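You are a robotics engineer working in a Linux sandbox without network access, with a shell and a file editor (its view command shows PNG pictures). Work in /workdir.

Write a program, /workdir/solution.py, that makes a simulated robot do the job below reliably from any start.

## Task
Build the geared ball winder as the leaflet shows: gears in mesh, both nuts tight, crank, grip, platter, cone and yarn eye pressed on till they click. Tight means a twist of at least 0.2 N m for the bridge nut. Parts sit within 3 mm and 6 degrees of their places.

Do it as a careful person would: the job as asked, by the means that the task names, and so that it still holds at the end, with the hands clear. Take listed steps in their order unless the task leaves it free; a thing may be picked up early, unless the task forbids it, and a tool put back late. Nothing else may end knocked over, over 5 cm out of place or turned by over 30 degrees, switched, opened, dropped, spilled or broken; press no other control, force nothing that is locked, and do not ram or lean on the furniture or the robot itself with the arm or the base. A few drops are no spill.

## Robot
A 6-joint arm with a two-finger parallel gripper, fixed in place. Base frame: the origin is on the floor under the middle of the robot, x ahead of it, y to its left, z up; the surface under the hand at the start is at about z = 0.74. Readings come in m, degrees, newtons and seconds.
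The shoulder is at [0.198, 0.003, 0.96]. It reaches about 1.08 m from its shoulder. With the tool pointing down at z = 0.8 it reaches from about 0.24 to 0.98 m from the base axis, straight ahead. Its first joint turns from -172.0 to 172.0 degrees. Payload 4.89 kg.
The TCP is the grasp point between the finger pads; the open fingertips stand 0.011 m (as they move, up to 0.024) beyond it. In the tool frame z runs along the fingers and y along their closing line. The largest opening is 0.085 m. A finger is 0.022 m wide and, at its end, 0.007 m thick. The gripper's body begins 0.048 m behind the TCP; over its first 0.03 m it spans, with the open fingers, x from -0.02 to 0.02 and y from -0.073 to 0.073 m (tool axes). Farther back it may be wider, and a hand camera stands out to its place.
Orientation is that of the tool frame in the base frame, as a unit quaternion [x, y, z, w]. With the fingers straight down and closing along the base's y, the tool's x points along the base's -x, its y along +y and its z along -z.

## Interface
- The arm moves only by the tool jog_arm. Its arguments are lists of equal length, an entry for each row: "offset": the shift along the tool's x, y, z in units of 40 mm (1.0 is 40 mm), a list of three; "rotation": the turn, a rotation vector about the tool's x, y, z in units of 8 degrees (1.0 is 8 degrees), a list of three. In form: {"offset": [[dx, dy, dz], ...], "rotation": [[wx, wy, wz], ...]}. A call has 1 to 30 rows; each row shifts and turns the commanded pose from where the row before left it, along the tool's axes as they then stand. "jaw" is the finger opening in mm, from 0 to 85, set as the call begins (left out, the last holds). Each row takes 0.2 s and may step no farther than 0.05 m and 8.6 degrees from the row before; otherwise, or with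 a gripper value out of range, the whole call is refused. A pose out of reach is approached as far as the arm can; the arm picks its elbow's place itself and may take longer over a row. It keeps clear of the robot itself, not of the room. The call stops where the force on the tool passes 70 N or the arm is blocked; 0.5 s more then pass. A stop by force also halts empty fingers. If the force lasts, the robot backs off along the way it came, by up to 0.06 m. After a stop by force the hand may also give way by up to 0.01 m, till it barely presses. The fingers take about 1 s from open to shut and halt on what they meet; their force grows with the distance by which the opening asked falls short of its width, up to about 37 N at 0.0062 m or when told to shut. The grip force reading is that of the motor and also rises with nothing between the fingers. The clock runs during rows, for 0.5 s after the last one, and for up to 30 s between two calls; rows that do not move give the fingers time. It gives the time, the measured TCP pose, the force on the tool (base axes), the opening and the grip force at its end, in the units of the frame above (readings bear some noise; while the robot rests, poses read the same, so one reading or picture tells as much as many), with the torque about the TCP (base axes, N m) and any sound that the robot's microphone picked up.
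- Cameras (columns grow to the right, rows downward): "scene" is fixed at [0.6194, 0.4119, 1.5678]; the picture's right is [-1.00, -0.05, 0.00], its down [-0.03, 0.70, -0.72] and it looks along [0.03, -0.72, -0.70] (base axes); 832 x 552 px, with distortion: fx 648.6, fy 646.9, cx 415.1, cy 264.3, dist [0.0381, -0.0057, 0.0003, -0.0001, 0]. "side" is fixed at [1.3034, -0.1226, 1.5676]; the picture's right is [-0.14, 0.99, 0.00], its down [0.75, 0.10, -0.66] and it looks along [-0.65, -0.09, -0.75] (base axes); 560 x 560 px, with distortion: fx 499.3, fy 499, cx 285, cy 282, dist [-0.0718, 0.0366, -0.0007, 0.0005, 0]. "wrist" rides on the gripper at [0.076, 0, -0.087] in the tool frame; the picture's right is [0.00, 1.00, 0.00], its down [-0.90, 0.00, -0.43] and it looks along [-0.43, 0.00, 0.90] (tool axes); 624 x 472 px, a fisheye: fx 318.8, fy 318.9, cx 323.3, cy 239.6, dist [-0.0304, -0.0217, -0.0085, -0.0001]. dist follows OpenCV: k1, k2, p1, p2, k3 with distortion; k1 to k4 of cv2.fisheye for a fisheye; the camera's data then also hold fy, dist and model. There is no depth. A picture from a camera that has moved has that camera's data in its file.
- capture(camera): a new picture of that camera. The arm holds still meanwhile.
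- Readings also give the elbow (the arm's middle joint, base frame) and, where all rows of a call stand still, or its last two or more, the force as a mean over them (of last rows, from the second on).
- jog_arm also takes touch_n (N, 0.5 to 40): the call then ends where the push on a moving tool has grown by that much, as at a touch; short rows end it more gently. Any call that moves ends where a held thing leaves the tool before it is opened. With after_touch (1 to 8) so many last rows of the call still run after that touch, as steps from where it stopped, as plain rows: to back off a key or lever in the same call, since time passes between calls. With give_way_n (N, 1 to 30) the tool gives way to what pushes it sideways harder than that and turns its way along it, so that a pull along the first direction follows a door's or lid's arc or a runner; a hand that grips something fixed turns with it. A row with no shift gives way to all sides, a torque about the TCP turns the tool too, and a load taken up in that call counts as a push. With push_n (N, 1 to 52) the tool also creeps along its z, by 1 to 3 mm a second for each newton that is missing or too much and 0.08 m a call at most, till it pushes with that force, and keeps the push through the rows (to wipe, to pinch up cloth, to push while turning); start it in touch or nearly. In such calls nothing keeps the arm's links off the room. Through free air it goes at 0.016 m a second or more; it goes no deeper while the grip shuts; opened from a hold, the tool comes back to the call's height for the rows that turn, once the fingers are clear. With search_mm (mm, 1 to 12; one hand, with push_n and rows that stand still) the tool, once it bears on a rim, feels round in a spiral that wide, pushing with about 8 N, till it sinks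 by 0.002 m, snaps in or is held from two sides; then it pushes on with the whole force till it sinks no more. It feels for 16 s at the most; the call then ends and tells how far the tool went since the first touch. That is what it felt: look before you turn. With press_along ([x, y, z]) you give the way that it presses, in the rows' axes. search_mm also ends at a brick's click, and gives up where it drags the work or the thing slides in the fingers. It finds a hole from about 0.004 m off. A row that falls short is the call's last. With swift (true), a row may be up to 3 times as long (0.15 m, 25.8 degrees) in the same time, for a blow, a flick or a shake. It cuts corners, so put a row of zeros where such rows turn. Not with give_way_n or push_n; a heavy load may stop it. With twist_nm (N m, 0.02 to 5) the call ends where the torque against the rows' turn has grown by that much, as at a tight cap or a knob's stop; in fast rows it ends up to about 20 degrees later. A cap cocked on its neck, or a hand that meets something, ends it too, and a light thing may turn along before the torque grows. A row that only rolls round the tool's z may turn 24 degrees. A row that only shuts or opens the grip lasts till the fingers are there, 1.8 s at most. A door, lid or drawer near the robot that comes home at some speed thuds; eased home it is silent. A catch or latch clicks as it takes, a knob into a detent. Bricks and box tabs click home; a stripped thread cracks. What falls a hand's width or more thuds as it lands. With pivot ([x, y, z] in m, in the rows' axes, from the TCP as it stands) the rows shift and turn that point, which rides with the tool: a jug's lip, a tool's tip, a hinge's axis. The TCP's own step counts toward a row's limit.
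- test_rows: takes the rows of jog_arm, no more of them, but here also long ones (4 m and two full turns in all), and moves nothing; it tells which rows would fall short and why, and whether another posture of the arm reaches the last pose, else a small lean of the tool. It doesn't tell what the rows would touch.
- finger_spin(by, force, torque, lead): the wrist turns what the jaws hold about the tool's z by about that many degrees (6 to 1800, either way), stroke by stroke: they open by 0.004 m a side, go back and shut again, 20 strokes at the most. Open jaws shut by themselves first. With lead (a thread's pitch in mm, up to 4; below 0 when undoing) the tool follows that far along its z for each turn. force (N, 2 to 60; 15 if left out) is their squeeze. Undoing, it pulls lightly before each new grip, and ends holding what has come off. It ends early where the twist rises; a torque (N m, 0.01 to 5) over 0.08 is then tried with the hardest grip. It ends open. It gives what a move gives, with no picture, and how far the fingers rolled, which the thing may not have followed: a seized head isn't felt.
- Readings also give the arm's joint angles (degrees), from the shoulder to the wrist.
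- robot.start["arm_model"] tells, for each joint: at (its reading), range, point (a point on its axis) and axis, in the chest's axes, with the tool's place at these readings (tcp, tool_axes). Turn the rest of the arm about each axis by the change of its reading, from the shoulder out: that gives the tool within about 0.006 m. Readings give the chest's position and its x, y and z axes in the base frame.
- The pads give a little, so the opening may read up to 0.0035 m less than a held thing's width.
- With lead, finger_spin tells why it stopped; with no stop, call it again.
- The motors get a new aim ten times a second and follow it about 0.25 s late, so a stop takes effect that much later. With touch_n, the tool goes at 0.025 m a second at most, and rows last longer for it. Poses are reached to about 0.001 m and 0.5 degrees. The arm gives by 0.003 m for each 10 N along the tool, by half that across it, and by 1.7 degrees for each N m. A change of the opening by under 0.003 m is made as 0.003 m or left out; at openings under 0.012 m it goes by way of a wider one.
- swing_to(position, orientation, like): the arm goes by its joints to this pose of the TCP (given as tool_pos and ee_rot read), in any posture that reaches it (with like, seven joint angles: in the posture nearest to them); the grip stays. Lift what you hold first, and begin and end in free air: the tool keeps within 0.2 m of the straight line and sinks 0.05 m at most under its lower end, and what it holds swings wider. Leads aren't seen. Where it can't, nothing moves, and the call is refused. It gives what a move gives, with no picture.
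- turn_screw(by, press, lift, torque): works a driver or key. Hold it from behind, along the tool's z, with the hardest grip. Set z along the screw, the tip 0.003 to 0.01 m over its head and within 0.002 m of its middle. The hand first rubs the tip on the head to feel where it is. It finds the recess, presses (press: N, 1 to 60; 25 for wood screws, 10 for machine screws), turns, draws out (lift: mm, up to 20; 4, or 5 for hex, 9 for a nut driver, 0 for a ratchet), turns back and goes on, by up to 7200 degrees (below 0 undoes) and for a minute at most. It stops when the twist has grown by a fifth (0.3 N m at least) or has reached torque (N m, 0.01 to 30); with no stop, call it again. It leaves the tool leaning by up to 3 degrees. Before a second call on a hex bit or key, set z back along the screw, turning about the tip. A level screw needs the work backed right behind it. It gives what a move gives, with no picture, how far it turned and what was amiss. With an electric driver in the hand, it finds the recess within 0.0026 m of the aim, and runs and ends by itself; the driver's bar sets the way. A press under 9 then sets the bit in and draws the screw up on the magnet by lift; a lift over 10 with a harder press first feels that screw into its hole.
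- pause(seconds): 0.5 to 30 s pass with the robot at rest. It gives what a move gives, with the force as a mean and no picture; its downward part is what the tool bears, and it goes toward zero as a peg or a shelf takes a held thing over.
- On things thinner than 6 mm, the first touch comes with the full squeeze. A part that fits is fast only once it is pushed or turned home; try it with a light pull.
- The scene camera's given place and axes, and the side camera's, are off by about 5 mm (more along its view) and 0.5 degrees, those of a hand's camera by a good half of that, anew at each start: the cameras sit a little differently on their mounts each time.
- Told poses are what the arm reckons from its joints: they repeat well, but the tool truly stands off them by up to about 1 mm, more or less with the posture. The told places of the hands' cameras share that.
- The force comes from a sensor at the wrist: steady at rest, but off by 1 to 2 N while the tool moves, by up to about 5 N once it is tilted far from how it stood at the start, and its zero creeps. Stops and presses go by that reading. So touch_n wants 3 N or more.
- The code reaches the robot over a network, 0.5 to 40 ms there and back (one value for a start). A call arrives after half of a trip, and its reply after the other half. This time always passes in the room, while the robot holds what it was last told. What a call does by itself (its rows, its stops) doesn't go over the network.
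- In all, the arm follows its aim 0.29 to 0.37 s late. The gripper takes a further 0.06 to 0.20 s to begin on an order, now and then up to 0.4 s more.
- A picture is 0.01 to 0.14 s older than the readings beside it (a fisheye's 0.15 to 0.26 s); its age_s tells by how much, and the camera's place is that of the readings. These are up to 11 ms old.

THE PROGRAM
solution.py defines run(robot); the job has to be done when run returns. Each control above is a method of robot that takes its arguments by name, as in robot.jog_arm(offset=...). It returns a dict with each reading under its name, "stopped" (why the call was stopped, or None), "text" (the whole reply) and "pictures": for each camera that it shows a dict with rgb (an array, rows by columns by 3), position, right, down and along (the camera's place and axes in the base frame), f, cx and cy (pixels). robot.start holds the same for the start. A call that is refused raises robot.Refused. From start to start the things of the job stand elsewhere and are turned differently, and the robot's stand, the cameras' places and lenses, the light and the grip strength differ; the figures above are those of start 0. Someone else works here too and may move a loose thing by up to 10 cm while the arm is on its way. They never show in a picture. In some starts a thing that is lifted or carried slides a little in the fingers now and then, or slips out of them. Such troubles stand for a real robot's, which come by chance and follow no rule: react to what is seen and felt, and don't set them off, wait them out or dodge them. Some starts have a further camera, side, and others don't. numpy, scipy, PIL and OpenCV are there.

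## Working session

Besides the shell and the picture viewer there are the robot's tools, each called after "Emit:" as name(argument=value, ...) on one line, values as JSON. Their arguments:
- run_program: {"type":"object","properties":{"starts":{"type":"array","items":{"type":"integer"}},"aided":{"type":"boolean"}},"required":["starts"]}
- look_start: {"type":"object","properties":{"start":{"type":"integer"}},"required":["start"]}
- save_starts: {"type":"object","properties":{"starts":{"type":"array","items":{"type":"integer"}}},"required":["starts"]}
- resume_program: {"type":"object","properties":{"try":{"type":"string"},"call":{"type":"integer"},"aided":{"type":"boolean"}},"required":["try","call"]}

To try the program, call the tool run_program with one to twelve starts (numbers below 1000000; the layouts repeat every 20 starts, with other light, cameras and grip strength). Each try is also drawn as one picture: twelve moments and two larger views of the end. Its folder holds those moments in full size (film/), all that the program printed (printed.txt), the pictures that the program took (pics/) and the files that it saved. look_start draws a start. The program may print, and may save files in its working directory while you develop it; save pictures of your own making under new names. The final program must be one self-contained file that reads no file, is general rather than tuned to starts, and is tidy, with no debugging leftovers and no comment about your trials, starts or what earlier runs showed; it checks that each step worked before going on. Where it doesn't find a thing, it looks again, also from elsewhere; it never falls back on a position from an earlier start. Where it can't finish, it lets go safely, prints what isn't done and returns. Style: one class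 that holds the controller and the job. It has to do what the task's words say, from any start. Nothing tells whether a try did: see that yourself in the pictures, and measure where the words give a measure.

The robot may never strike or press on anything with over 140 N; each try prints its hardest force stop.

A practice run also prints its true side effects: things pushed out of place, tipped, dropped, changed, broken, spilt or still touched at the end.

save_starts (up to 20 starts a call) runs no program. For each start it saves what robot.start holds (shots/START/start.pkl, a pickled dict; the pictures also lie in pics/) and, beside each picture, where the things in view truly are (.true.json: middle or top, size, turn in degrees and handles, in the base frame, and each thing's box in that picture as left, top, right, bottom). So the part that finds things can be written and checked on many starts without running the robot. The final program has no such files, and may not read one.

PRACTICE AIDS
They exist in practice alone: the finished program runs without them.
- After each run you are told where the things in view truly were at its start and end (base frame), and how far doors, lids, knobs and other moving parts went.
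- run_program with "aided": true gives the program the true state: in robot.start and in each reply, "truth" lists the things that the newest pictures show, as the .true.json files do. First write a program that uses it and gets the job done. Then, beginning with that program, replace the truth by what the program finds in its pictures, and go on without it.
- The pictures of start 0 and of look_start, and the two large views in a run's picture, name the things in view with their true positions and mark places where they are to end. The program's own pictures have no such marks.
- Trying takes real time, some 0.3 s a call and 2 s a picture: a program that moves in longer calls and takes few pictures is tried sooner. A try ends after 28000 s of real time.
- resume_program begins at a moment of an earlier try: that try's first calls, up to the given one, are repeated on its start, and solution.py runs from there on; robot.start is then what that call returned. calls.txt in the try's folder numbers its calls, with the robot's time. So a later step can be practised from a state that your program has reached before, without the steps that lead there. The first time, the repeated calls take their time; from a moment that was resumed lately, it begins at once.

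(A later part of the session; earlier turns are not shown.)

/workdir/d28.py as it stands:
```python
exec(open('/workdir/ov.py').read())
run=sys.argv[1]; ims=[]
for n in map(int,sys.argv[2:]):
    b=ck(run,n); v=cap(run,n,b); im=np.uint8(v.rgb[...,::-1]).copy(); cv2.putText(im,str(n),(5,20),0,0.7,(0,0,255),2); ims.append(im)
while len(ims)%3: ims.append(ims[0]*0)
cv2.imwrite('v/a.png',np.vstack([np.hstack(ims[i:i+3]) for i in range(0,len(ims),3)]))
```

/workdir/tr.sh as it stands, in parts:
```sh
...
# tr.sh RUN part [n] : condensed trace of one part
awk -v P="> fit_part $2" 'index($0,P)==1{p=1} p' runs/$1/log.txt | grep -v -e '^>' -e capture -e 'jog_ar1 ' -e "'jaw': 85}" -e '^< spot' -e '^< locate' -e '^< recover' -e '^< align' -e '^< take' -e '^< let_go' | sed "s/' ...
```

```bash
cd /workdir && awk '/#1075 /,/#1093 /' runs/034_start12/log.txt | sed "s/'press_along': [^]]*]//" | cut -c1-330 | grep -v '^>' ; for r in 14 5 7; do echo == $r; grep -B14 -A22 "met nothing" runs/034_start$r/log.txt | grep -e '< check_hand' -e "touch_n': 6" -e '< insert' -e '< check_seat' | cut -c1-170; done
```

```text
  #1075 capture
< check_hand 2s in_hand [37.63 -0.23 50.85] axis[-0.83  0.01 -0.56] x-179.5 sup 0.60  n85 
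< align 0s [ 680.89 -319.08  768.22] -135.03 sup 0.89
  #1078 t2020 jog_ar1  p[108.7 -74.4  64.2] F[ 3.5 -0.9 -0.2] g11.5   
< hover 16s  
  #1079 t2021 jog_ar11 {'touch_n': 6} p[108.6 -74.5  58.8] F[ 3.5 -1.2  1.6] g11.5 stopped in row 6: TOUCH's line, as far along as the tool got  
  #1080 t2038 jog_ar7 {'push_n': 9, , 'search_mm': 3} p[109.5 -77.   55.4] F[ 3.  -0.7  7.6] g11.5  {'the tool went since the first touch': [-0.0022, 0.0006, -0.0029]} 23s
  #1081 t2039 jog_ar1  p[109.4 -76.9  55.5] F[ 3.1 -1.4  4.4] g11.5   
  #1082 t2040 jog_ar7 {'touch_n': 6} p[109.5 -77.7  55.3] F[ 3.  -0.9  1.6] g11.5 stopped in row 3: TOUCH's line, as far along as the tool got  
  #1083 t2058 jog_ar7 {'push_n': 9, , 'search_mm': 3} p[110.8 -78.5  52.4] F[ 2.8 -0.4  7.7] g11.5  {'the tool went since the first touch': [-0.0013, 0.0001, -0.0032]} 23s
  #1084 t2059 jog_ar1  p[110.9 -78.5  52.6] F[ 4.5 -1.3  3.9] g11.5   
  #1085 t2060 jog_ar6 {'touch_n': 6} p[110.6 -79.9  52.4] F[ 2.8 -0.9  1.2] g11.5 stopped in row 3: TOUCH's line, as far along as the tool got  
  #1086 t2061 jog_ar6 {'touch_n': 6} p[110.6 -79.9  52.3] F[ 3.5 -0.7  1.1] g11.5 stopped in row 3: TOUCH's line, as far along as the tool got  
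  #1087 t2062 jog_ar6 {'touch_n': 6} p[110.2 -79.8  52.5] F[ 2.9 -1.   2. ] g11.5 stopped in row 3: TOUCH's line, as far along as the tool got  
< insert 56s over 8.9 [104.82 -59.2   -7.08] tilt0.2 yaw104.8 
  #1090 t2064 jog_ar4 {'jaw': 28.0} p[110.8 -78.7  52.5] F[ 3.2 -0.8  1.2] g27.5   
  #1091 t2066 jog_ar5  p[ 119.4 -110.9   74.7] F[ 3.2 -1.   0.6] g27.5   
< let_go 2s  
  #1092 t2067 jog_ar1  p[ 119.2 -111.2   74.5] F[ 3.2 -0.9  0.6] g27.5   
  #1093 capture
== 14
< check_hand 7s in_hand [ 16.41  -1.11 107.59] axis[-0.78 -0.01 -0.63] x138.4 sup 0.40  n85 
  #619 t1311 jog_ar11 {'touch_n': 6} p[ 121.2 -124.3   59.7] F[-1.7  2.2 -2. ] g11.5   
< insert RAISED RuntimeError('the pillar met nothing at its place') []
< check_hand 7s in_hand [ 16.28  -1.1  107.59] axis[-0.77 -0.02 -0.63] x139.1 sup 0.43  n85 
  #631 t1322 jog_ar11 {'touch_n': 6} p[ 120.9 -124.1   60.1] F[-0.9  2.4 -1.5] g11.5   
< insert RAISED RuntimeError('the pillar met nothing at its place') []
< check_hand 3s in_hand [ 16.58  -2.07 107.57] axis[-0.78 -0.01 -0.63] x139.2 sup 0.43  n43 
== 5
< check_hand 3s in_hand [24.25 -1.01 84.84] axis[-0.73 -0.   -0.68] x167.3 sup 0.53  n85 
< check_hand 2s in_hand [24.15 -1.04 84.87] axis[-0.73 -0.   -0.68] x167.3 sup 0.54  n85 
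  #1006 t1822 jog_ar11 {'touch_n': 6} p[107.2 -99.6  54.5] F[ 0.   0.3 -0.8] g11.6   
< insert RAISED RuntimeError('the pillar met nothing at its place') []
< check_hand 1s in_hand [23.88 -1.06 84.85] axis[-0.73 -0.   -0.68] x167.3 sup 0.53  n43 
  #1020 t1832 jog_ar11 {'touch_n': 6} p[107.1 -99.3  55. ] F[-0.4  0.4 -0.5] g11.6   
< insert RAISED RuntimeError('the pillar met nothing at its place') []
< check_hand 1s in_hand [24.18 -0.97 84.61] axis[-0.74 -0.   -0.67] x167.2 sup 0.56  n43 
== 7
< check_hand 2s in_hand [22.86  0.25 78.64] axis[-0.78  0.   -0.63] x-177.2 sup 0.59  n43 
  #670 t1361 jog_ar11 {'touch_n': 6} p[  92.9 -100.    59.9] F[1.7 0.4 0.9] g12.0 stopped in row 8: TOUCH's line, as far along as the tool got  
  #673 t1380 jog_ar5 {'touch_n': 6} p[  93.8 -103.8   56.7] F[ 2.1 -0.1  1.6] g11.5 stopped in row 3: TOUCH's line, as far along as the tool got  
  #676 t1391 jog_ar4 {'touch_n': 6} p[  95.8 -104.3   45.8] F[ 1.4 -0.1 -0.5] g11.5   
< insert RAISED RuntimeError('the pillar met nothing at its place') []
< check_hand 2s in_hand [21.48 -0.01 78.8 ] axis[-0.77 -0.   -0.63] x-176.4 sup 0.54  n85 
< check_hand 2s in_hand [21.37 -0.06 78.77] axis[-0.77 -0.   -0.63] x-176.3 sup 0.52  n85 
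  #700 t1406 jog_ar11 {'touch_n': 6} p[  92.  -100.6   45.8] F[1.9 0.3 0.1] g11.5   
< insert RAISED RuntimeError('the pillar met nothing at its place') []
< check_hand 2s in_hand [22.44  0.7  78.57] axis[-0.78 -0.01 -0.63] x-176.9 sup 0.48  n85 
```

```bash
cd /workdir && OMP_NUM_THREADS=1 python3 d28.py 034_start12 1042 1055 1061 1075 1093 1118
```

```text
(no output)
```

View /workdir/v/a.png

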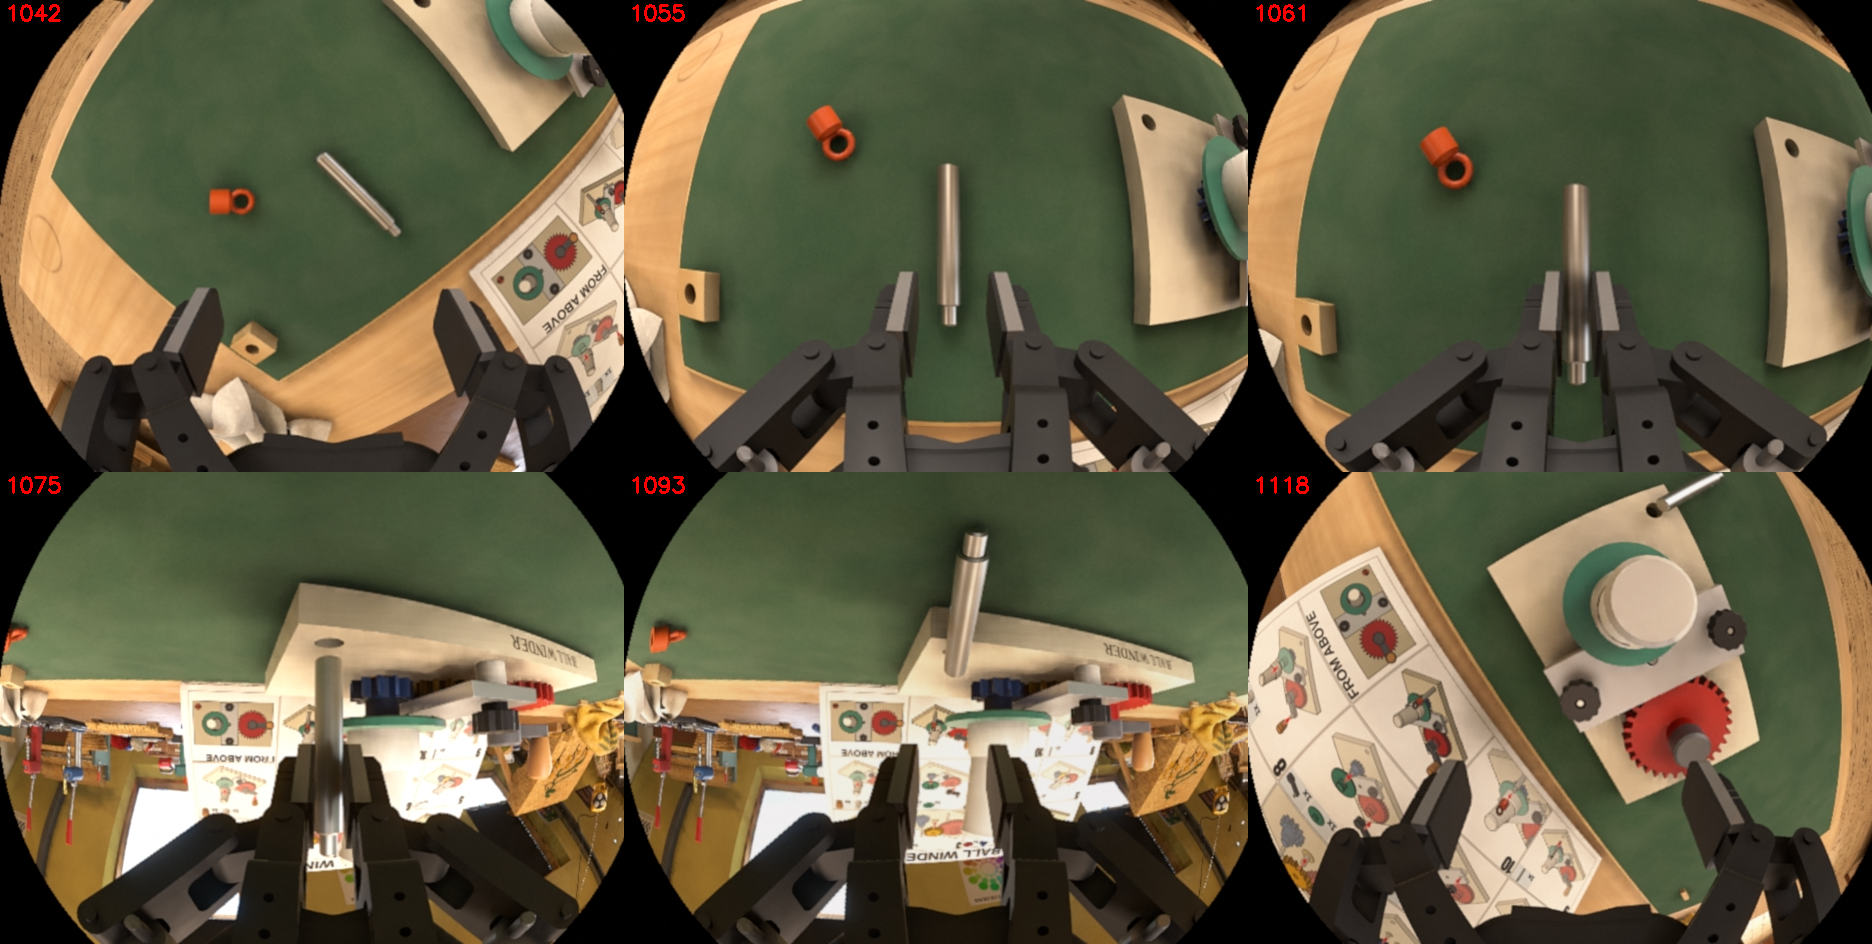

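```bash
cd /workdir && ls && wc -l src/*.py
```

```text
__pycache__
build.sh
core.py
d1.py
d10.py
d11.py
d12.py
d13.py
d14.py
d15.py
d16.py
d17.py
d18.py
d19.py
d2.py
d20.py
d21.py
d22.py
d23.py
d24.py
d25.py
d26.py
d27.py
d28.py
d29.py
d3.py
d30.py
d31.py
d32.py
d33.py
d34.py
d4.py
d5.py
d6.py
d7.py
d8.py
d9.py
det.pkl
dev.py
dr.sh
drop.txt
e1.py
e2.py
e3.py
e4.py
e5.py
ed.py
ev.sh
ev2.sh
h1.py
hs.py
lg.sh
lib.py
m1.py
m2.py
m3.py
mount15.pkl
mount15b.pkl
o1.txt
o2.txt
ov.py
pic.py
pics
resume.txt
runs
s.sh
shots
sl.py
solution.py
src
src_bak1
src_bak2
src_bak3
src_bak4
src_bak5
start0
t_dev.py
t_survey.py
tr.sh
v
x1.py
x2.py
x3.py
x4.py
x5.py
x6.py
x7.py
x8.py
  304 src/a_geom.py
  145 src/b_kit.py
  226 src/c_see.py
  358 src/d_arm.py
  212 src/e_find.py
  132 src/f_grasp.py
  161 src/g_place.py
  157 src/h_turn.py
  132 src/i_job.py
    4 src/z_run.py
 1831 total
```

```bash
cd /workdir && cat src/i_job.py src/h_turn.py
```

```text
    # ------------------------------------------------------------ the job

    def pick_up(self, part):
        """Takes an upright part from above; stands a toppled one up, or moves one that is hard to get at."""
        tilt = angle_between(part.pose[:3, 2], Z)
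        plan, upright = self.top_grasp(part) if tilt < 55 else None, tilt < 25
        if plan:
            if part.name == "cone":
                self.true_up(self.named["crank"])
            self.take(part, *plan)
            return
        if not upright and self.on_board(carried(part.pose, part.body.middle)):
            plan = self.righting(part)
        plan = plan or self.freeing(part) or (not upright and self.righting(part))
        if not plan:
            part.doubtful = True
            self.in_vain.clear()
            self.shove(part)
            raise RuntimeError(f"there is no room to take the {part.name}")
        self.take(part, *plan[:2])
        if part.tipping > 12 or self.handiest_seat(part, self.grasp) is None:
            self.set_down(plan[2])

    def put_on(self, part):
        """Puts the held part on its seat, makes it fast and lets it go."""
        seat = self.hover()
        self.insert(seat)
        if part.joint == "press":
            self.press_till_click(part, (12, 19, 25, 31, 38))
        elif part.joint == "thread":
            self.screw_down(seat)
        self.let_go()
        self.check_seat(part)

    def grasp_in_place(self, part):
        plan = self.top_grasp(part)
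        if not plan:
            self.in_vain.clear()
            raise RuntimeError(f"there is no room to turn the {part.name}")
        self.close_on(part, *plan)
        self.in_vain.clear()

    def make_fast(self, part):
        """Presses or screws home a part that sits loose on its seat."""
        if part.joint == "press":
            self.press_from_above(part)
        else:
            self.grasp_in_place(part)
            self.screw_down(self.seat_of(part))
            self.let_go()
        self.check_seat(part)

    def true_up(self, part):
        """Turns a fitted part, with all that it drives, till it is seen to point as the leaflet shows."""
        for attempt in range(6):
            try:
                self.refit_placed(self.close_views(carried(part.pose, part.body.middle), part.body.radius), part)
                twist = wrapped(heading((inverse(part.pose) @ self.seat_of(part))[:3, 0]), part.period)
                if abs(twist) < 2.8 + 0.4 * attempt:
                    return
                self.grasp_in_place(part)
                axis = shift(*self.held_pose()[:3, 3])
                self.move(axis @ turn(Z, np.clip(twist, -50, 50)) @ inverse(axis) @ self.aim, twist_nm=0.3)
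                self.let_go()
            except RuntimeError:
                if self.held:
                    self.let_go()
                self.recover()
        print(f"The {part.name} may not point as the leaflet shows.")

    def recover(self):
        """After a setback: notes where a lost part fell, and raises the hand clear."""
        self.wait(2)
        if self.held and not self.holding():
            part, pose, self.held = self.held, self.held_pose(), None
            part.pose = shift(z=self.floor(pose[:3, 3]) - lowest(part.body, pose)) @ pose
            part.toppled = part.doubtful = True
        self.rise_clear(self.movers, 12)

    def fit_part(self, part):
        """Works on one part till it is seen to sit on its seat and is fast there."""
        trouble, misses, searches = "it would not stay on its place", 0, 0
        for _ in range(24):
            try:
                if self.held and misses > 1:
                    misses = 0
                    self.put_aside()
                elif self.held:
                    misses, searches = misses + 1, 0
                    self.put_on(part)
                elif part.pose is None or part.doubtful or part.toppled:
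                    searches += 1
                    self.locate(part, SEEN if searches % 3 else SURE)
                elif part.fast and self.on_seat(part, 2.5 if part.joint == "loose" else 3.5):
                    part.placed = True
                    return
                elif self.on_seat(part, SLACK[part.joint]):
                    self.make_fast(part)
                else:
                    part.fast, misses = part.joint == "loose", 0
                    self.pick_up(part)
            except RuntimeError as setback:
                trouble = setback
                self.recover()
        raise RuntimeError(f"the {part.name} is not fitted: {trouble}")

    def withdraw(self):
        """Lets go of whatever is held, and lifts the open hand well clear."""
        for _ in range(3):
            try:
                self.recover()
                if self.held:
                    self.put_aside()
                self.move(shift(z=max(0, self.board[2, 3] + 200 - self.aim[2, 3])) @ self.aim)
                self.set_jaw(85)
                return
            except RuntimeError as setback:
                print(f"The hand is not clear yet: {setback}.")

    def build(self):
        try:
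            self.calibrate()
            self.survey()
            for part in self.parts:
                self.fit_part(part)
            for name in "cone", "eye":
                self.true_up(self.named[name])
            print("The winder is built.")
        except (RuntimeError, LookupError) as trouble:
            print(f"Stopped, as {trouble}. Not fitted: {', '.join(p.name for p in self.parts if not p.placed)}.")
        self.withdraw()

    # ------------------------------------------------------------ standing toppled parts up

    def clutter(self, tool, width):
        """The share of the hand's lower end that no close view shows to be free, with bare mat or table behind it."""
        points = carried(tool, hand_solid(min(85, width + 11)).points)
        points = points[points[:, 2] < self.floor(tool[:3, 3]) + 50]
        shown, free = np.zeros((2, len(points)), bool)
        for view in self.close_ups if len(points) else ():
            pixels = project(view, points)
            inside = in_picture(view, pixels)
            shown |= inside
            free |= inside & (likeness(sample(view.tints, pixels[None])[0], TINTS["mat or table"]) > 0.1)
        return np.sum(shown & ~free) / (len(points) + 10)

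    @staticmethod
    def handles(part):
        """Where the fingers may close on a part as it lies: the middle, the closing line and the width."""
        for middle, axis, width in part.rounds:
            axis = part.pose[:3, :3] @ axis
            for across in [np.cross(axis, Z)] if abs(axis[2]) < 0.97 else map(level, range(0, 360, 30)):
                yield carried(part.pose, middle), unit(across), width
        for (middle, axis, width), sign in itertools.product(part.flats, (1, -1)):
            across = sign * part.pose[:3, :3] @ axis
            if abs(across[2]) < 0.9:
                yield carried(part.pose, middle), across, width

    def side_grasps(self, part, leans):
        """Grasps on the handles of a part that lean toward its top end, each with a cost; the cheapest first."""
        into, grasps = inverse(part.pose), []
        for (centre, across, width), lean in itertools.product(self.handles(part), leans):
            steepest = frame(centre, across * across[2] - Z, np.cross(Z, across))
            floor = self.floor(centre) + 1.3 + (width / 2 + 10) * abs(across[2])
            for offset in np.arange(-7.5, 7.6, 1.5):
                middle = steepest @ turn(Y, -lean) @ shift(offset)
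                deepest = min(10.0, (middle[2, 3] - 11 * abs(middle[2, 0]) - floor) / -middle[2, 2])
                for depth in np.arange(deepest, 1.5, -2.5):
                    met, aside, hold = pinch(part.body, into @ middle @ shift(z=depth))
                    if width - 4 < met < width + 0.8 and hold > 2.4:
                        for side in 0, 180:
                            tool = middle @ shift(0, aside, depth - tip_reach(met)) @ turn(Z, side)
                            cost = 40 / min(hold, 8) + 0.3 * abs(offset) + 0.15 * abs(lean - leans[0])
                            cost += 6 * max(0, -tool[2, 0]) + 6 * abs(across[2]) + 40 * self.clutter(tool, round(met))
                            cost += 3 * (abs(across @ part.pose[:3, 2]) > 0.9)
                            grasps.append(Record(tool=into @ tool, width=round(met), cost=cost))
        return sorted(grasps, key=lambda grasp: grasp.cost)

    def things_about(self, part):
        """The winder and all else that stands on the table, as (body, pose)s."""
        things = [(self.base_body, self.base)] + [(self.room[name], self.board) for name in ("stand", "leaflet")]
        return things + [(other.body, other.pose) for other in self.others(part)]

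    def free_places(self, part):
        """Places on the mat that are well clear of other things; first those near the part and far from the front."""
        places = carried(self.board, [(x, y, MAT) for x in range(-280, 361, 40) for y in (-155, -110, -60, -10)])
        for body, pose in self.things_about(part):
            places = places[piece_distances(body, carried(inverse(pose), places)).min(axis=1) > part.body.radius + 28]
        return sorted(places, key=lambda place: length(place - part.pose[:3, 3]) - 0.6 * place @ self.board[:3, 1])

    def setting_down(self, part, grasp, rest, places):
        """A pose on one of the places, turned as the rest, in which the part can be let go from this grasp."""
        rest = shift(*-carried(rest, part.body.middle) * (1, 1, 0) - lowest(part.body, rest) * Z) @ rest
        for place in places[:8]:
            poses = [shift(*place) @ turn(Z, angle) @ rest for angle in range(0, 360, 30)]
            for pose in sorted(poses, key=lambda pose: self.handy(pose @ grasp.tool))[:7]:
                if self.room_for_hand(part, pose, grasp) >= min(85, grasp.width + 16):
                    return pose
        return None

    def first_plan(self, part, options, places):
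        """The first of these (grasp, rest)s that can be carried out, as a grasp, its opening and a pose to end in."""
        openings = {}
        for grasp, rest in options:
            tool, floor = rest @ grasp.tool, lowest(part.body, rest)
            if (angle_between(tool[:3, 2], -Z) > 72 or lowest(hand_solid(grasp.width), tool) < floor + 1.25
                    or lowest(hand_solid(min(85, grasp.width + 16)), tool) < floor + 0.1):
                continue
            if id(grasp) not in openings:
                clear = distance_between(hand_solid(grasp.width + 4), grasp.tool, part.body, np.eye(4), 1.0) > 0
                openings[id(grasp)] = clear and self.opening_for(part, grasp)
            goal = self.setting_down(part, grasp, rest, places) if openings[id(grasp)] else None
            if goal is not None:
                return grasp, openings[id(grasp)], goal
        return None

    def righting(self, part):
        """A plan that brings a toppled part upright, or so nearly that it drops upright; else, if it is overturned,
        one that gives it a quarter turn."""
        tilt, options = angle_between(part.pose[:3, 2], Z), []
        for grasp in self.side_grasps(part, (45, 50, 40, 55, 35, 60, 30, 20, 0)):
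            approach, up = grasp.tool[:3, 2], part.pose[2, :3]
            for share in 0, 0.2, 0.4, 0.55, 0.66:
                leaning = turn(unit(np.cross(Z, approach)), share * part.tipping)
                options.append((grasp.cost + 15 * share, grasp, leaning))
                if tilt > 135 and angle_between(approach, -up) > 15:
                    on_side = part.pose @ turn(unit(np.cross(up, approach)), tilt - 90 - 30 * share)
                    options.append((grasp.cost + 15 * share + 30, grasp, on_side))
        return self.first_plan(part, [option[1:] for option in sorted(options, key=first_of)], self.free_places(part))

    def freeing(self, part):
        """A plan that lays a part down as it is, away from where it is hard to get at."""
        places = [place for place in self.free_places(part) if length(place - part.pose[:3, 3]) > 60]
        grasps = self.side_grasps(part, (0, 15, -15, 30, -30, 45, -45))
        return self.first_plan(part, [(grasp, part.pose) for grasp in grasps], places)

    def room_about(self, part, pose):
        return min(distance_between(part.body, pose, *thing, 30.0) for thing in self.things_about(part))

    def shoves(self, part):
        """Straight strokes of the shut fingertips that push a part toward more room, the most promising first."""
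        middle, room = carried(part.pose, part.body.middle), min(0.0, self.room_about(part, part.pose))
        gains = [([self.room_about(part, shift(*far * level(angle)) @ part.pose) for far in (8, 20, 35)], angle)
                 for angle in range(0, 360, 30) if self.on_board(middle + 50 * level(angle))]
        for rooms, angle in sorted(gains, key=lambda gain: -sum(gain[0])):
            way = frame(middle, Z, level(angle))
            x, y, z = carried(inverse(way) @ part.pose, part.body.points).T
            for aside, height, roll in itertools.product((0, 12, -12, 30, -30), np.arange(z.min(), z.max() - 3, 3),
                                                         range(0, 360, 90)):
                met = (np.abs(y - aside) < 7) & (z > height + 2)
                if min(rooms) > room - 1 and met.any():
                    tips = way @ shift(x[met].min() - (11 if roll % 180 else 15), aside, height)
                    start = tips @ turn(Z, roll) @ turn(X, 180) @ shift(z=-tip_reach(0))
                    yield start, shift(*38 * level(angle)) @ start

    def shove(self, part):
        """Pushes a part that cannot be grasped to where there is more room. Tells whether there was a way to."""
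        hand = hand_solid(0)
        for start, end in self.shoves(part):
            if (self.clearance([(hand, start)], far=2.0) > 1.5 and self.reachable(start)
                    and self.clearance([(hand, pose) for pose in self.line(start, end, 10)], part, 2.0) > 1.5):
                self.ready_jaw(0)
                self.travel(shift(z=50) @ start)
                if not self.move(start, 4, touch_n=5):
                    self.move(end, 4, touch_n=5)
                part.pose = shift(*(self.aim - start)[:2, 3]) @ part.pose
                self.move(shift(z=50) @ nudged(self.aim, 0.08 * difference(end, start)), 10)
                return True
        return False

    def set_down(self, goal):
        """Carries the held part low over the mat, and sets it down in the given pose."""
        self.follow(self.clear_route(shift(z=12) @ goal @ self.grasp.tool, MAT + 14))
        self.check_hand(self.look())
        self.move(shift(z=6) @ goal @ self.grasp.tool)
        self.move(shift(z=-9) @ self.aim, 1.5, touch_n=3)
        self.let_go()

    def put_aside(self):
        """Sets the held part down on a free place of the mat as it is, or else on whatever is under it."""
        part = self.held
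        part.pose = self.held_pose()
        goal = self.setting_down(part, self.grasp, part.pose, self.free_places(part))
        if goal is not None:
            self.set_down(goal)
        else:
            self.move(shift(z=self.board[2, 3] + TABLE - lowest(part.body, part.pose)) @ self.aim, 5, touch_n=4)
            self.let_go()
```

```bash
cd /workdir && cat src/f_grasp.py src/g_place.py
```

```text
    # ------------------------------------------------------------ taking parts

    def room_for_hand(self, part, pose, grasp):
        """The widest opening, with some to spare, at which the hand fits about the part at this pose, or 0."""
        tool = pose @ grasp.tool
        for spare in 16, 11, 7:
            opening = min(85, grasp.width + spare)
            hands = (hand_solid(opening), shift(z=3) @ tool), (hand_solid(grasp.width), shift(z=2) @ tool)
            if self.clearance(hands, part, 4.0) > 3:
                return opening if self.reachable(tool) and self.reachable(tool @ shift(z=-45)) else 0
        return 0

    def opening_for(self, part, grasp):
        """The opening with which to try this grasp on the part where it lies; 0 if one like it has just failed."""
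        steps = [difference(part.pose @ grasp.tool, tool) for tool in self.in_vain]
        if any(length(step[:3]) < 8 and length(step[3:]) < 14 for step in steps):
            return 0
        return self.room_for_hand(part, part.pose, grasp)

    @staticmethod
    def handy(tool):
        """How far the wrist stands from the middle of its range at this pose."""
        return abs(wrapped(heading(tool[:3, 0]) - heading(-tool[:3, 3])))

    def handiest_seat(self, part, grasp):
        """Of the turns of the part's seat that come to the same, the handiest with room for the hand, or None."""
        seat = self.seat_of(part)
        turns = [seat @ turn(Z, angle) for angle in np.arange(0, 360, part.period or 15)]
        turns.sort(key=lambda pose: self.handy(pose @ grasp.tool))
        return next((pose for pose in turns if self.room_for_hand(part, pose, grasp)), None)

    def top_grasp(self, part):
        """A grasp of the upright part with room where it stands and at its seat, and its opening; or None."""
        for lean, tips in itertools.product((0,) if part.joint == "thread" else (0, 15, -15, 30, -30), part.tips):
            tips = tips + 11 * np.sin(np.radians(abs(lean))) * Z * (part.name != "bridge")
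            grasps = [Record(tool=frame(tips, -Z, level(angle)) @ turn(Y, lean) @ shift(z=-tip_reach(part.width)),
                             width=part.width) for angle in part.headings]
            options = []
            for grasp in sorted(grasps, key=lambda grasp: self.handy(part.pose @ grasp.tool)):
                opening = self.opening_for(part, grasp)
                if opening and self.handiest_seat(part, grasp) is not None:
                    options.append((grasp, opening))
                    if opening > part.width + 12:
                        break
            if options:
                return max(options, key=itemgetter(1))
        return None

    def close_on(self, part, grasp, opening):
        """Checks that the part is still there, and closes the fingers on it."""
        back = shift(z=-38)
        part.doubtful = True
        self.in_vain.append(part.pose @ grasp.tool)
        self.ready_jaw(opening)
        self.travel(part.pose @ grasp.tool @ back)
        view = self.among_placed(self.look(), part)
        lean = 1.5 * (angle_between(part.pose[:3, 2], Z) > 1)
        bodies = [body for body, _ in self.looks(part, part.pose)]
        pose = fit_pose([view], bodies[0], part.pose, (2, 2, 0.3, lean, lean, 4), reaches=(8, 6, 4, 3, 2, 2))
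        support = max(edge_support([view], body, pose) for body in bodies)
        if support < SEEN - 0.1 or length(difference(part.pose, pose)[:3]) > 8:
            raise RuntimeError(f"the {part.name} is not where it was")
        part.pose = pose
        goal = pose @ grasp.tool
        self.move(goal @ back)
        if self.move(goal, 4, touch_n=7) and length(difference(self.tool, goal)[:3]) > 2.5:
            self.move(goal @ back)
            raise RuntimeError(f"the fingers met something on their way to the {part.name}")
        self.wait(7, jaw=0)
        if not grasp.width - 5 < self.gap < grasp.width + 4:
            self.set_jaw(opening)
            self.move(goal @ back)
            raise RuntimeError(f"the {part.name} was not caught well")
        in_hand = inverse(self.tool) @ pose
        in_hand[1, 3] = inverse(grasp.tool)[1, 3]
        self.held, self.grasp = part, Record(tool=inverse(in_hand), width=grasp.width)

    def take(self, part, grasp, opening):
        """Picks the part up and lifts it clear."""
        self.close_on(part, grasp, opening)
        start = self.aim
        lifts = [shift(z=height) @ start for height in (20, 30, 45, 60)]
        lift = next((up for up in lifts if self.clearance(self.movers(up)[1:], far=6.0) > 5), lifts[-1])
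        if self.move(lift, 5, touch_n=8) and self.holding():
            self.move(start, 5, touch_n=8)
            self.let_go()
            raise RuntimeError(f"the {part.name} does not come away")
        self.in_vain.clear()
        self.check_hand(self.look())

    def holding(self):
        return self.held is not None and self.gap > self.grasp.width - 6

    def check_grip(self):
        if not self.holding():
            raise RuntimeError(f"the {self.held.name} slipped out of the fingers")

    def check_hand(self, view):
        """Renews how the held part sits between the pads, where it may have slid or swivelled. Tells whether the view
        shows it there, and raises if it has left the fingers."""
        self.check_grip()
        body, pads = self.held.body, self.tool @ shift(z=tip_reach(self.gap) - 8)
        down = unit(-self.tool[2, :3] * (1, 0, 1))
        steps = [shift(x, 0, z) for x in (-8, -4, 0, 4, 8) for z in (-4, 0, 4)]
        steps += [shift(*slide * down) for slide in range(2, 31, 2)]
        steps += [turn(Y, sign * angle) for angle in (5, 10, 16, 22, 29, 37) for sign in (1, -1)]
        lever = np.cross(carried(inverse(pads) @ self.held_pose(), body.centre), down)[1]

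        def fitted(guess):
            fit = fit_pose([view], body, guess, (1, 0.3, 0.3, 0.5, 1, 2), pads)
            swivel = difference(pads, fit @ inverse(self.held_pose()) @ pads)[4]
            against_weight = abs(swivel) * (lever * np.sign(swivel) < 3)
            return edge_support([view], body, fit) - 0.005 * against_weight, fit

        as_held = shifted = fitted(self.held_pose())
        for _ in range(3):
            before, shifted = shifted, max((fitted(pads @ step @ inverse(pads) @ shifted[1]) for step in steps),
                                           key=first_of)
            if shifted[0] < before[0] + 0.05:
                break
        support, pose = shifted if shifted[0] > as_held[0] + 0.14 else as_held
        if support > SEEN - 0.15:
            self.grasp.tool = inverse(pose) @ self.tool
        view.covers.append((body, self.held_pose()))
        return support > SEEN - 0.15

    def let_go(self):
        part = self.held
        part.pose, self.held = self.held_pose(), None
        self.set_jaw(self.room_for_hand(part, part.pose, self.grasp) or self.grasp.width + 7)
        self.move(self.aim @ shift(z=-40), 10)

    # ------------------------------------------------------------ putting parts on the winder

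    def guides(self, part):
        """The fitted parts on whose exact pose the part's seat depends."""
        names = {"small gear": ["large gear"], "middle gear": ["large gear", "small gear"], "grip": ["crank"],
                 "eye": ["pillar"]}
        return [self.named[name] for name in names.get(part.name, [])]

    def seat_of(self, part):
        """Where the part is to end, as the base and the parts on it stand now."""
        seat, guides = self.base @ part.seat, self.guides(part)
        if part.name.endswith("gear") and guides:
            teeth = [wrapped(heading((inverse(self.base @ gear.seat) @ gear.pose)[:3, 0]) / gear.period, 1.0)
                     for gear in guides]
            ahead = teeth[0] + np.mean(wrapped(np.subtract(teeth, teeth[0]), 1.0))
            return seat @ turn(Z, ahead * part.period * (1 if part.name == "small gear" else -1))
        for guide in guides:
            standing = frame(guide.pose[:3, 3], guide.pose[:3, 2], (guide.pose if guide.period else seat)[:3, 0])
            seat[:2, 3] = (standing @ inverse(guide.seat) @ part.seat)[:2, 3]
        return seat

    def among_placed(self, view, but=None):
        """The view, with the pillar's stand and all that is on the winder noted as things that can hide others."""
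        covers = [(part.body, part.pose) for part in self.parts if part.placed and part is not but]
        return Record(**{**vars(view), "covers": view.covers + covers + [(self.room["stand"], self.board)]})

    def align(self, view):
        """Fits the base anew to this view; if it is not there, looks for it from above and raises."""
        view = self.among_placed(view)
        base = fit_pose([view], self.base_body, self.base, (1, 1, 0.1, 0, 0, 0.2), reaches=(5, 3, 2, 2))
        if edge_support([view], self.base_body, base) < SEEN - 0.15:
            self.sight_base()
            raise RuntimeError("the winder's base was not where it had been")
        self.move_base(base)

    def refit_placed(self, views, part):
        """Renews the pose of a part on the winder, which may have turned about its pin or tipped in its hole."""
        views, fits = [self.among_placed(view, part) for view in views], []
        spread = (0.2, 0.2, 0.1, 0, 0, 3) if part.period else (0.2, 0.2, 0.1, 0.4, 0.4, 0)
        last = frame(part.pose[:3, 3], Z, part.pose[:3, 0]) if part.period else part.pose
        for angle in np.arange(0, part.period or 1, 240 / part.body.radius):
            guess = last @ turn(Z, angle)
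            pose = fit_pose(views, part.body, guess, spread, guess)
            fits.append((edge_support(views, part.body, pose) + 0.1 * (not fits), pose))
            if fits[0][0] > 0.8:
                break
        support, pose = max(fits, key=first_of)
        part.pose = pose if support > SEEN else part.pose

    def hover(self):
        """Brings the held part over its seat, and lines it up by a picture that shows both. Returns the seat."""
        part = self.held
        for attempt in range(4):
            seat = self.handiest_seat(part, self.grasp)
            if seat is None:
                raise RuntimeError(f"there is no room for the hand at the place of the {part.name}")
            goal = shift(z=part.lead + 5) @ seat @ self.grasp.tool
            error = difference(self.tool, goal)
            if attempt and length(error[:3]) < 2 and length(error[3:]) < 3:
                self.move(goal)
                return seat
            self.travel(goal)
            view = self.look()
            if not self.check_hand(view):
                raise RuntimeError(f"the {part.name} has shifted in the fingers")
            self.align(view)
            for guide in self.guides(part):
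                self.refit_placed([view], guide)
        raise RuntimeError(f"the {part.name} could not be lined up with its place")

    def over(self, seat):
        """How high the held part stands over the seat."""
        return self.held_pose()[2, 3] - seat[2, 3]

    def push(self, force, rows=7, **options):
        """Presses straight down with this force."""
        self.wait(rows, push_n=force, press_along=(-self.aim[2, :3]).tolist(), **options)

    def lower(self, seat):
        """Lowers the held part till it touches. Tells whether it went as far as it goes without force."""
        touched = self.move(shift(z=-self.over(seat) - 5) @ self.aim, 2.5, touch_n=6)
        self.check_grip()
        if not touched and self.force[2] < 2.5:
            raise RuntimeError(f"the {self.held.name} met nothing at its place")
        return self.over(seat) < SLACK[self.held.joint] + 2

    def insert(self, seat):
        """Slides the held part down to its seat, feeling for the hole at a rim and for the gaps between teeth."""
        part = self.held
        for twist in 3, -6, 9, -12, 16:
            if self.lower(seat):
                return
            if part.name == "middle gear" and 8 < self.over(seat) < 15:
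                pose = self.held_pose()
                raised = shift(z=2) @ self.tool
                self.jog([raised, pose @ turn(Z, twist) @ inverse(pose) @ raised])
            elif abs(twist) < 9:
                self.push(9, search_mm=3)
                self.move(self.tool)
        if self.over(seat) > part.lead - 5:
            raise RuntimeError(f"the {part.name} did not go onto its place")

    def press_till_click(self, part, forces):
        """Presses down harder and harder till the part clicks, or till the tool has sunk more than the part can."""
        clicks, top = self.clicks, self.tool[2, 3]
        for force in forces:
            self.push(force)
            if self.clicks > clicks or top - self.tool[2, 3] > 4.5:
                break
        self.move(self.tool)
        part.fast = self.clicks > clicks

    def press_from_above(self, part):
        """Presses a part home that sits on its place, with the tips of the shut fingers."""
        top = carried(part.pose, (0, 0, part.body.corners[:, 2].max()))
        poses = [frame(top + (tip_reach(0) + 8) * Z, -Z, level(angle)) for angle in range(0, 360, 30)]
        poses = [pose for pose in poses if self.reachable(pose)
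                 and self.clearance([(hand_solid(0), shift(z=-14) @ pose)], part) > 3]
        if not poses:
            raise RuntimeError(f"there is no room to press on the {part.name}")
        above = min(poses, key=self.handy)
        self.ready_jaw(0)
        self.travel(above)
        if self.move(shift(z=-18) @ above, 2, touch_n=5):
            self.press_till_click(part, (15, 25, 34, 42))
        self.move(shift(z=25) @ above)
        self.ready_jaw(part.width + 16)

    def screw_down(self, seat):
        """Spins the held nut down its stud till it is tight."""
        nut = self.held
        self.push(5, 4)
        while not nut.fast and self.over(seat) > -2:
            turns = np.clip(self.over(seat) + 2.5, 1, 5)
            self.call(self.robot.finger_spin, by=round(360 * turns), force=20, torque=0.35, lead=1.0)
            self.lose_aim()
            nut.fast = "torque asked" in str(self.reply["stopped"])
            if self.reply["stopped"]:
                break

    def on_seat(self, part, slack):
        """Whether the part is noted as sitting on its seat, at most the slack over it."""
        seat = self.seat_of(part)
        step = difference(seat, part.pose)
        any_heading = part.joint == "thread" or part.joint == "press" and part.fast
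        turned = angle_between(part.pose[:3, 2], Z) if any_heading else turned_from(part, part.pose, seat)
        return length(step[:2]) < 2.5 and step[2] < slack and turned < 5

    def check_seat(self, part):
        """Renews from a picture how a part sits that has been let go at its place."""
        view = self.look()
        self.align(view)
        view = self.among_placed(view)
        seat = self.seat_of(part)
        resting = frame(seat[:3, 3], Z, part.pose[:3, 0])
        guesses = [shift(z=height) @ resting for height in np.arange(0, part.lead + 2, 4)]
        poses = [fit_pose([view], part.body, guess, (0.3, 0.3, 2, 0.7, 0.7, 5), guess) for guess in guesses]
        supports = [edge_support([view], part.body, pose) for pose in poses]
        best = 0 if supports[0] > max(supports) - 0.1 else np.argmax(supports)
        part.pose, part.doubtful = poses[best], supports[best] < SEEN - 0.1
```

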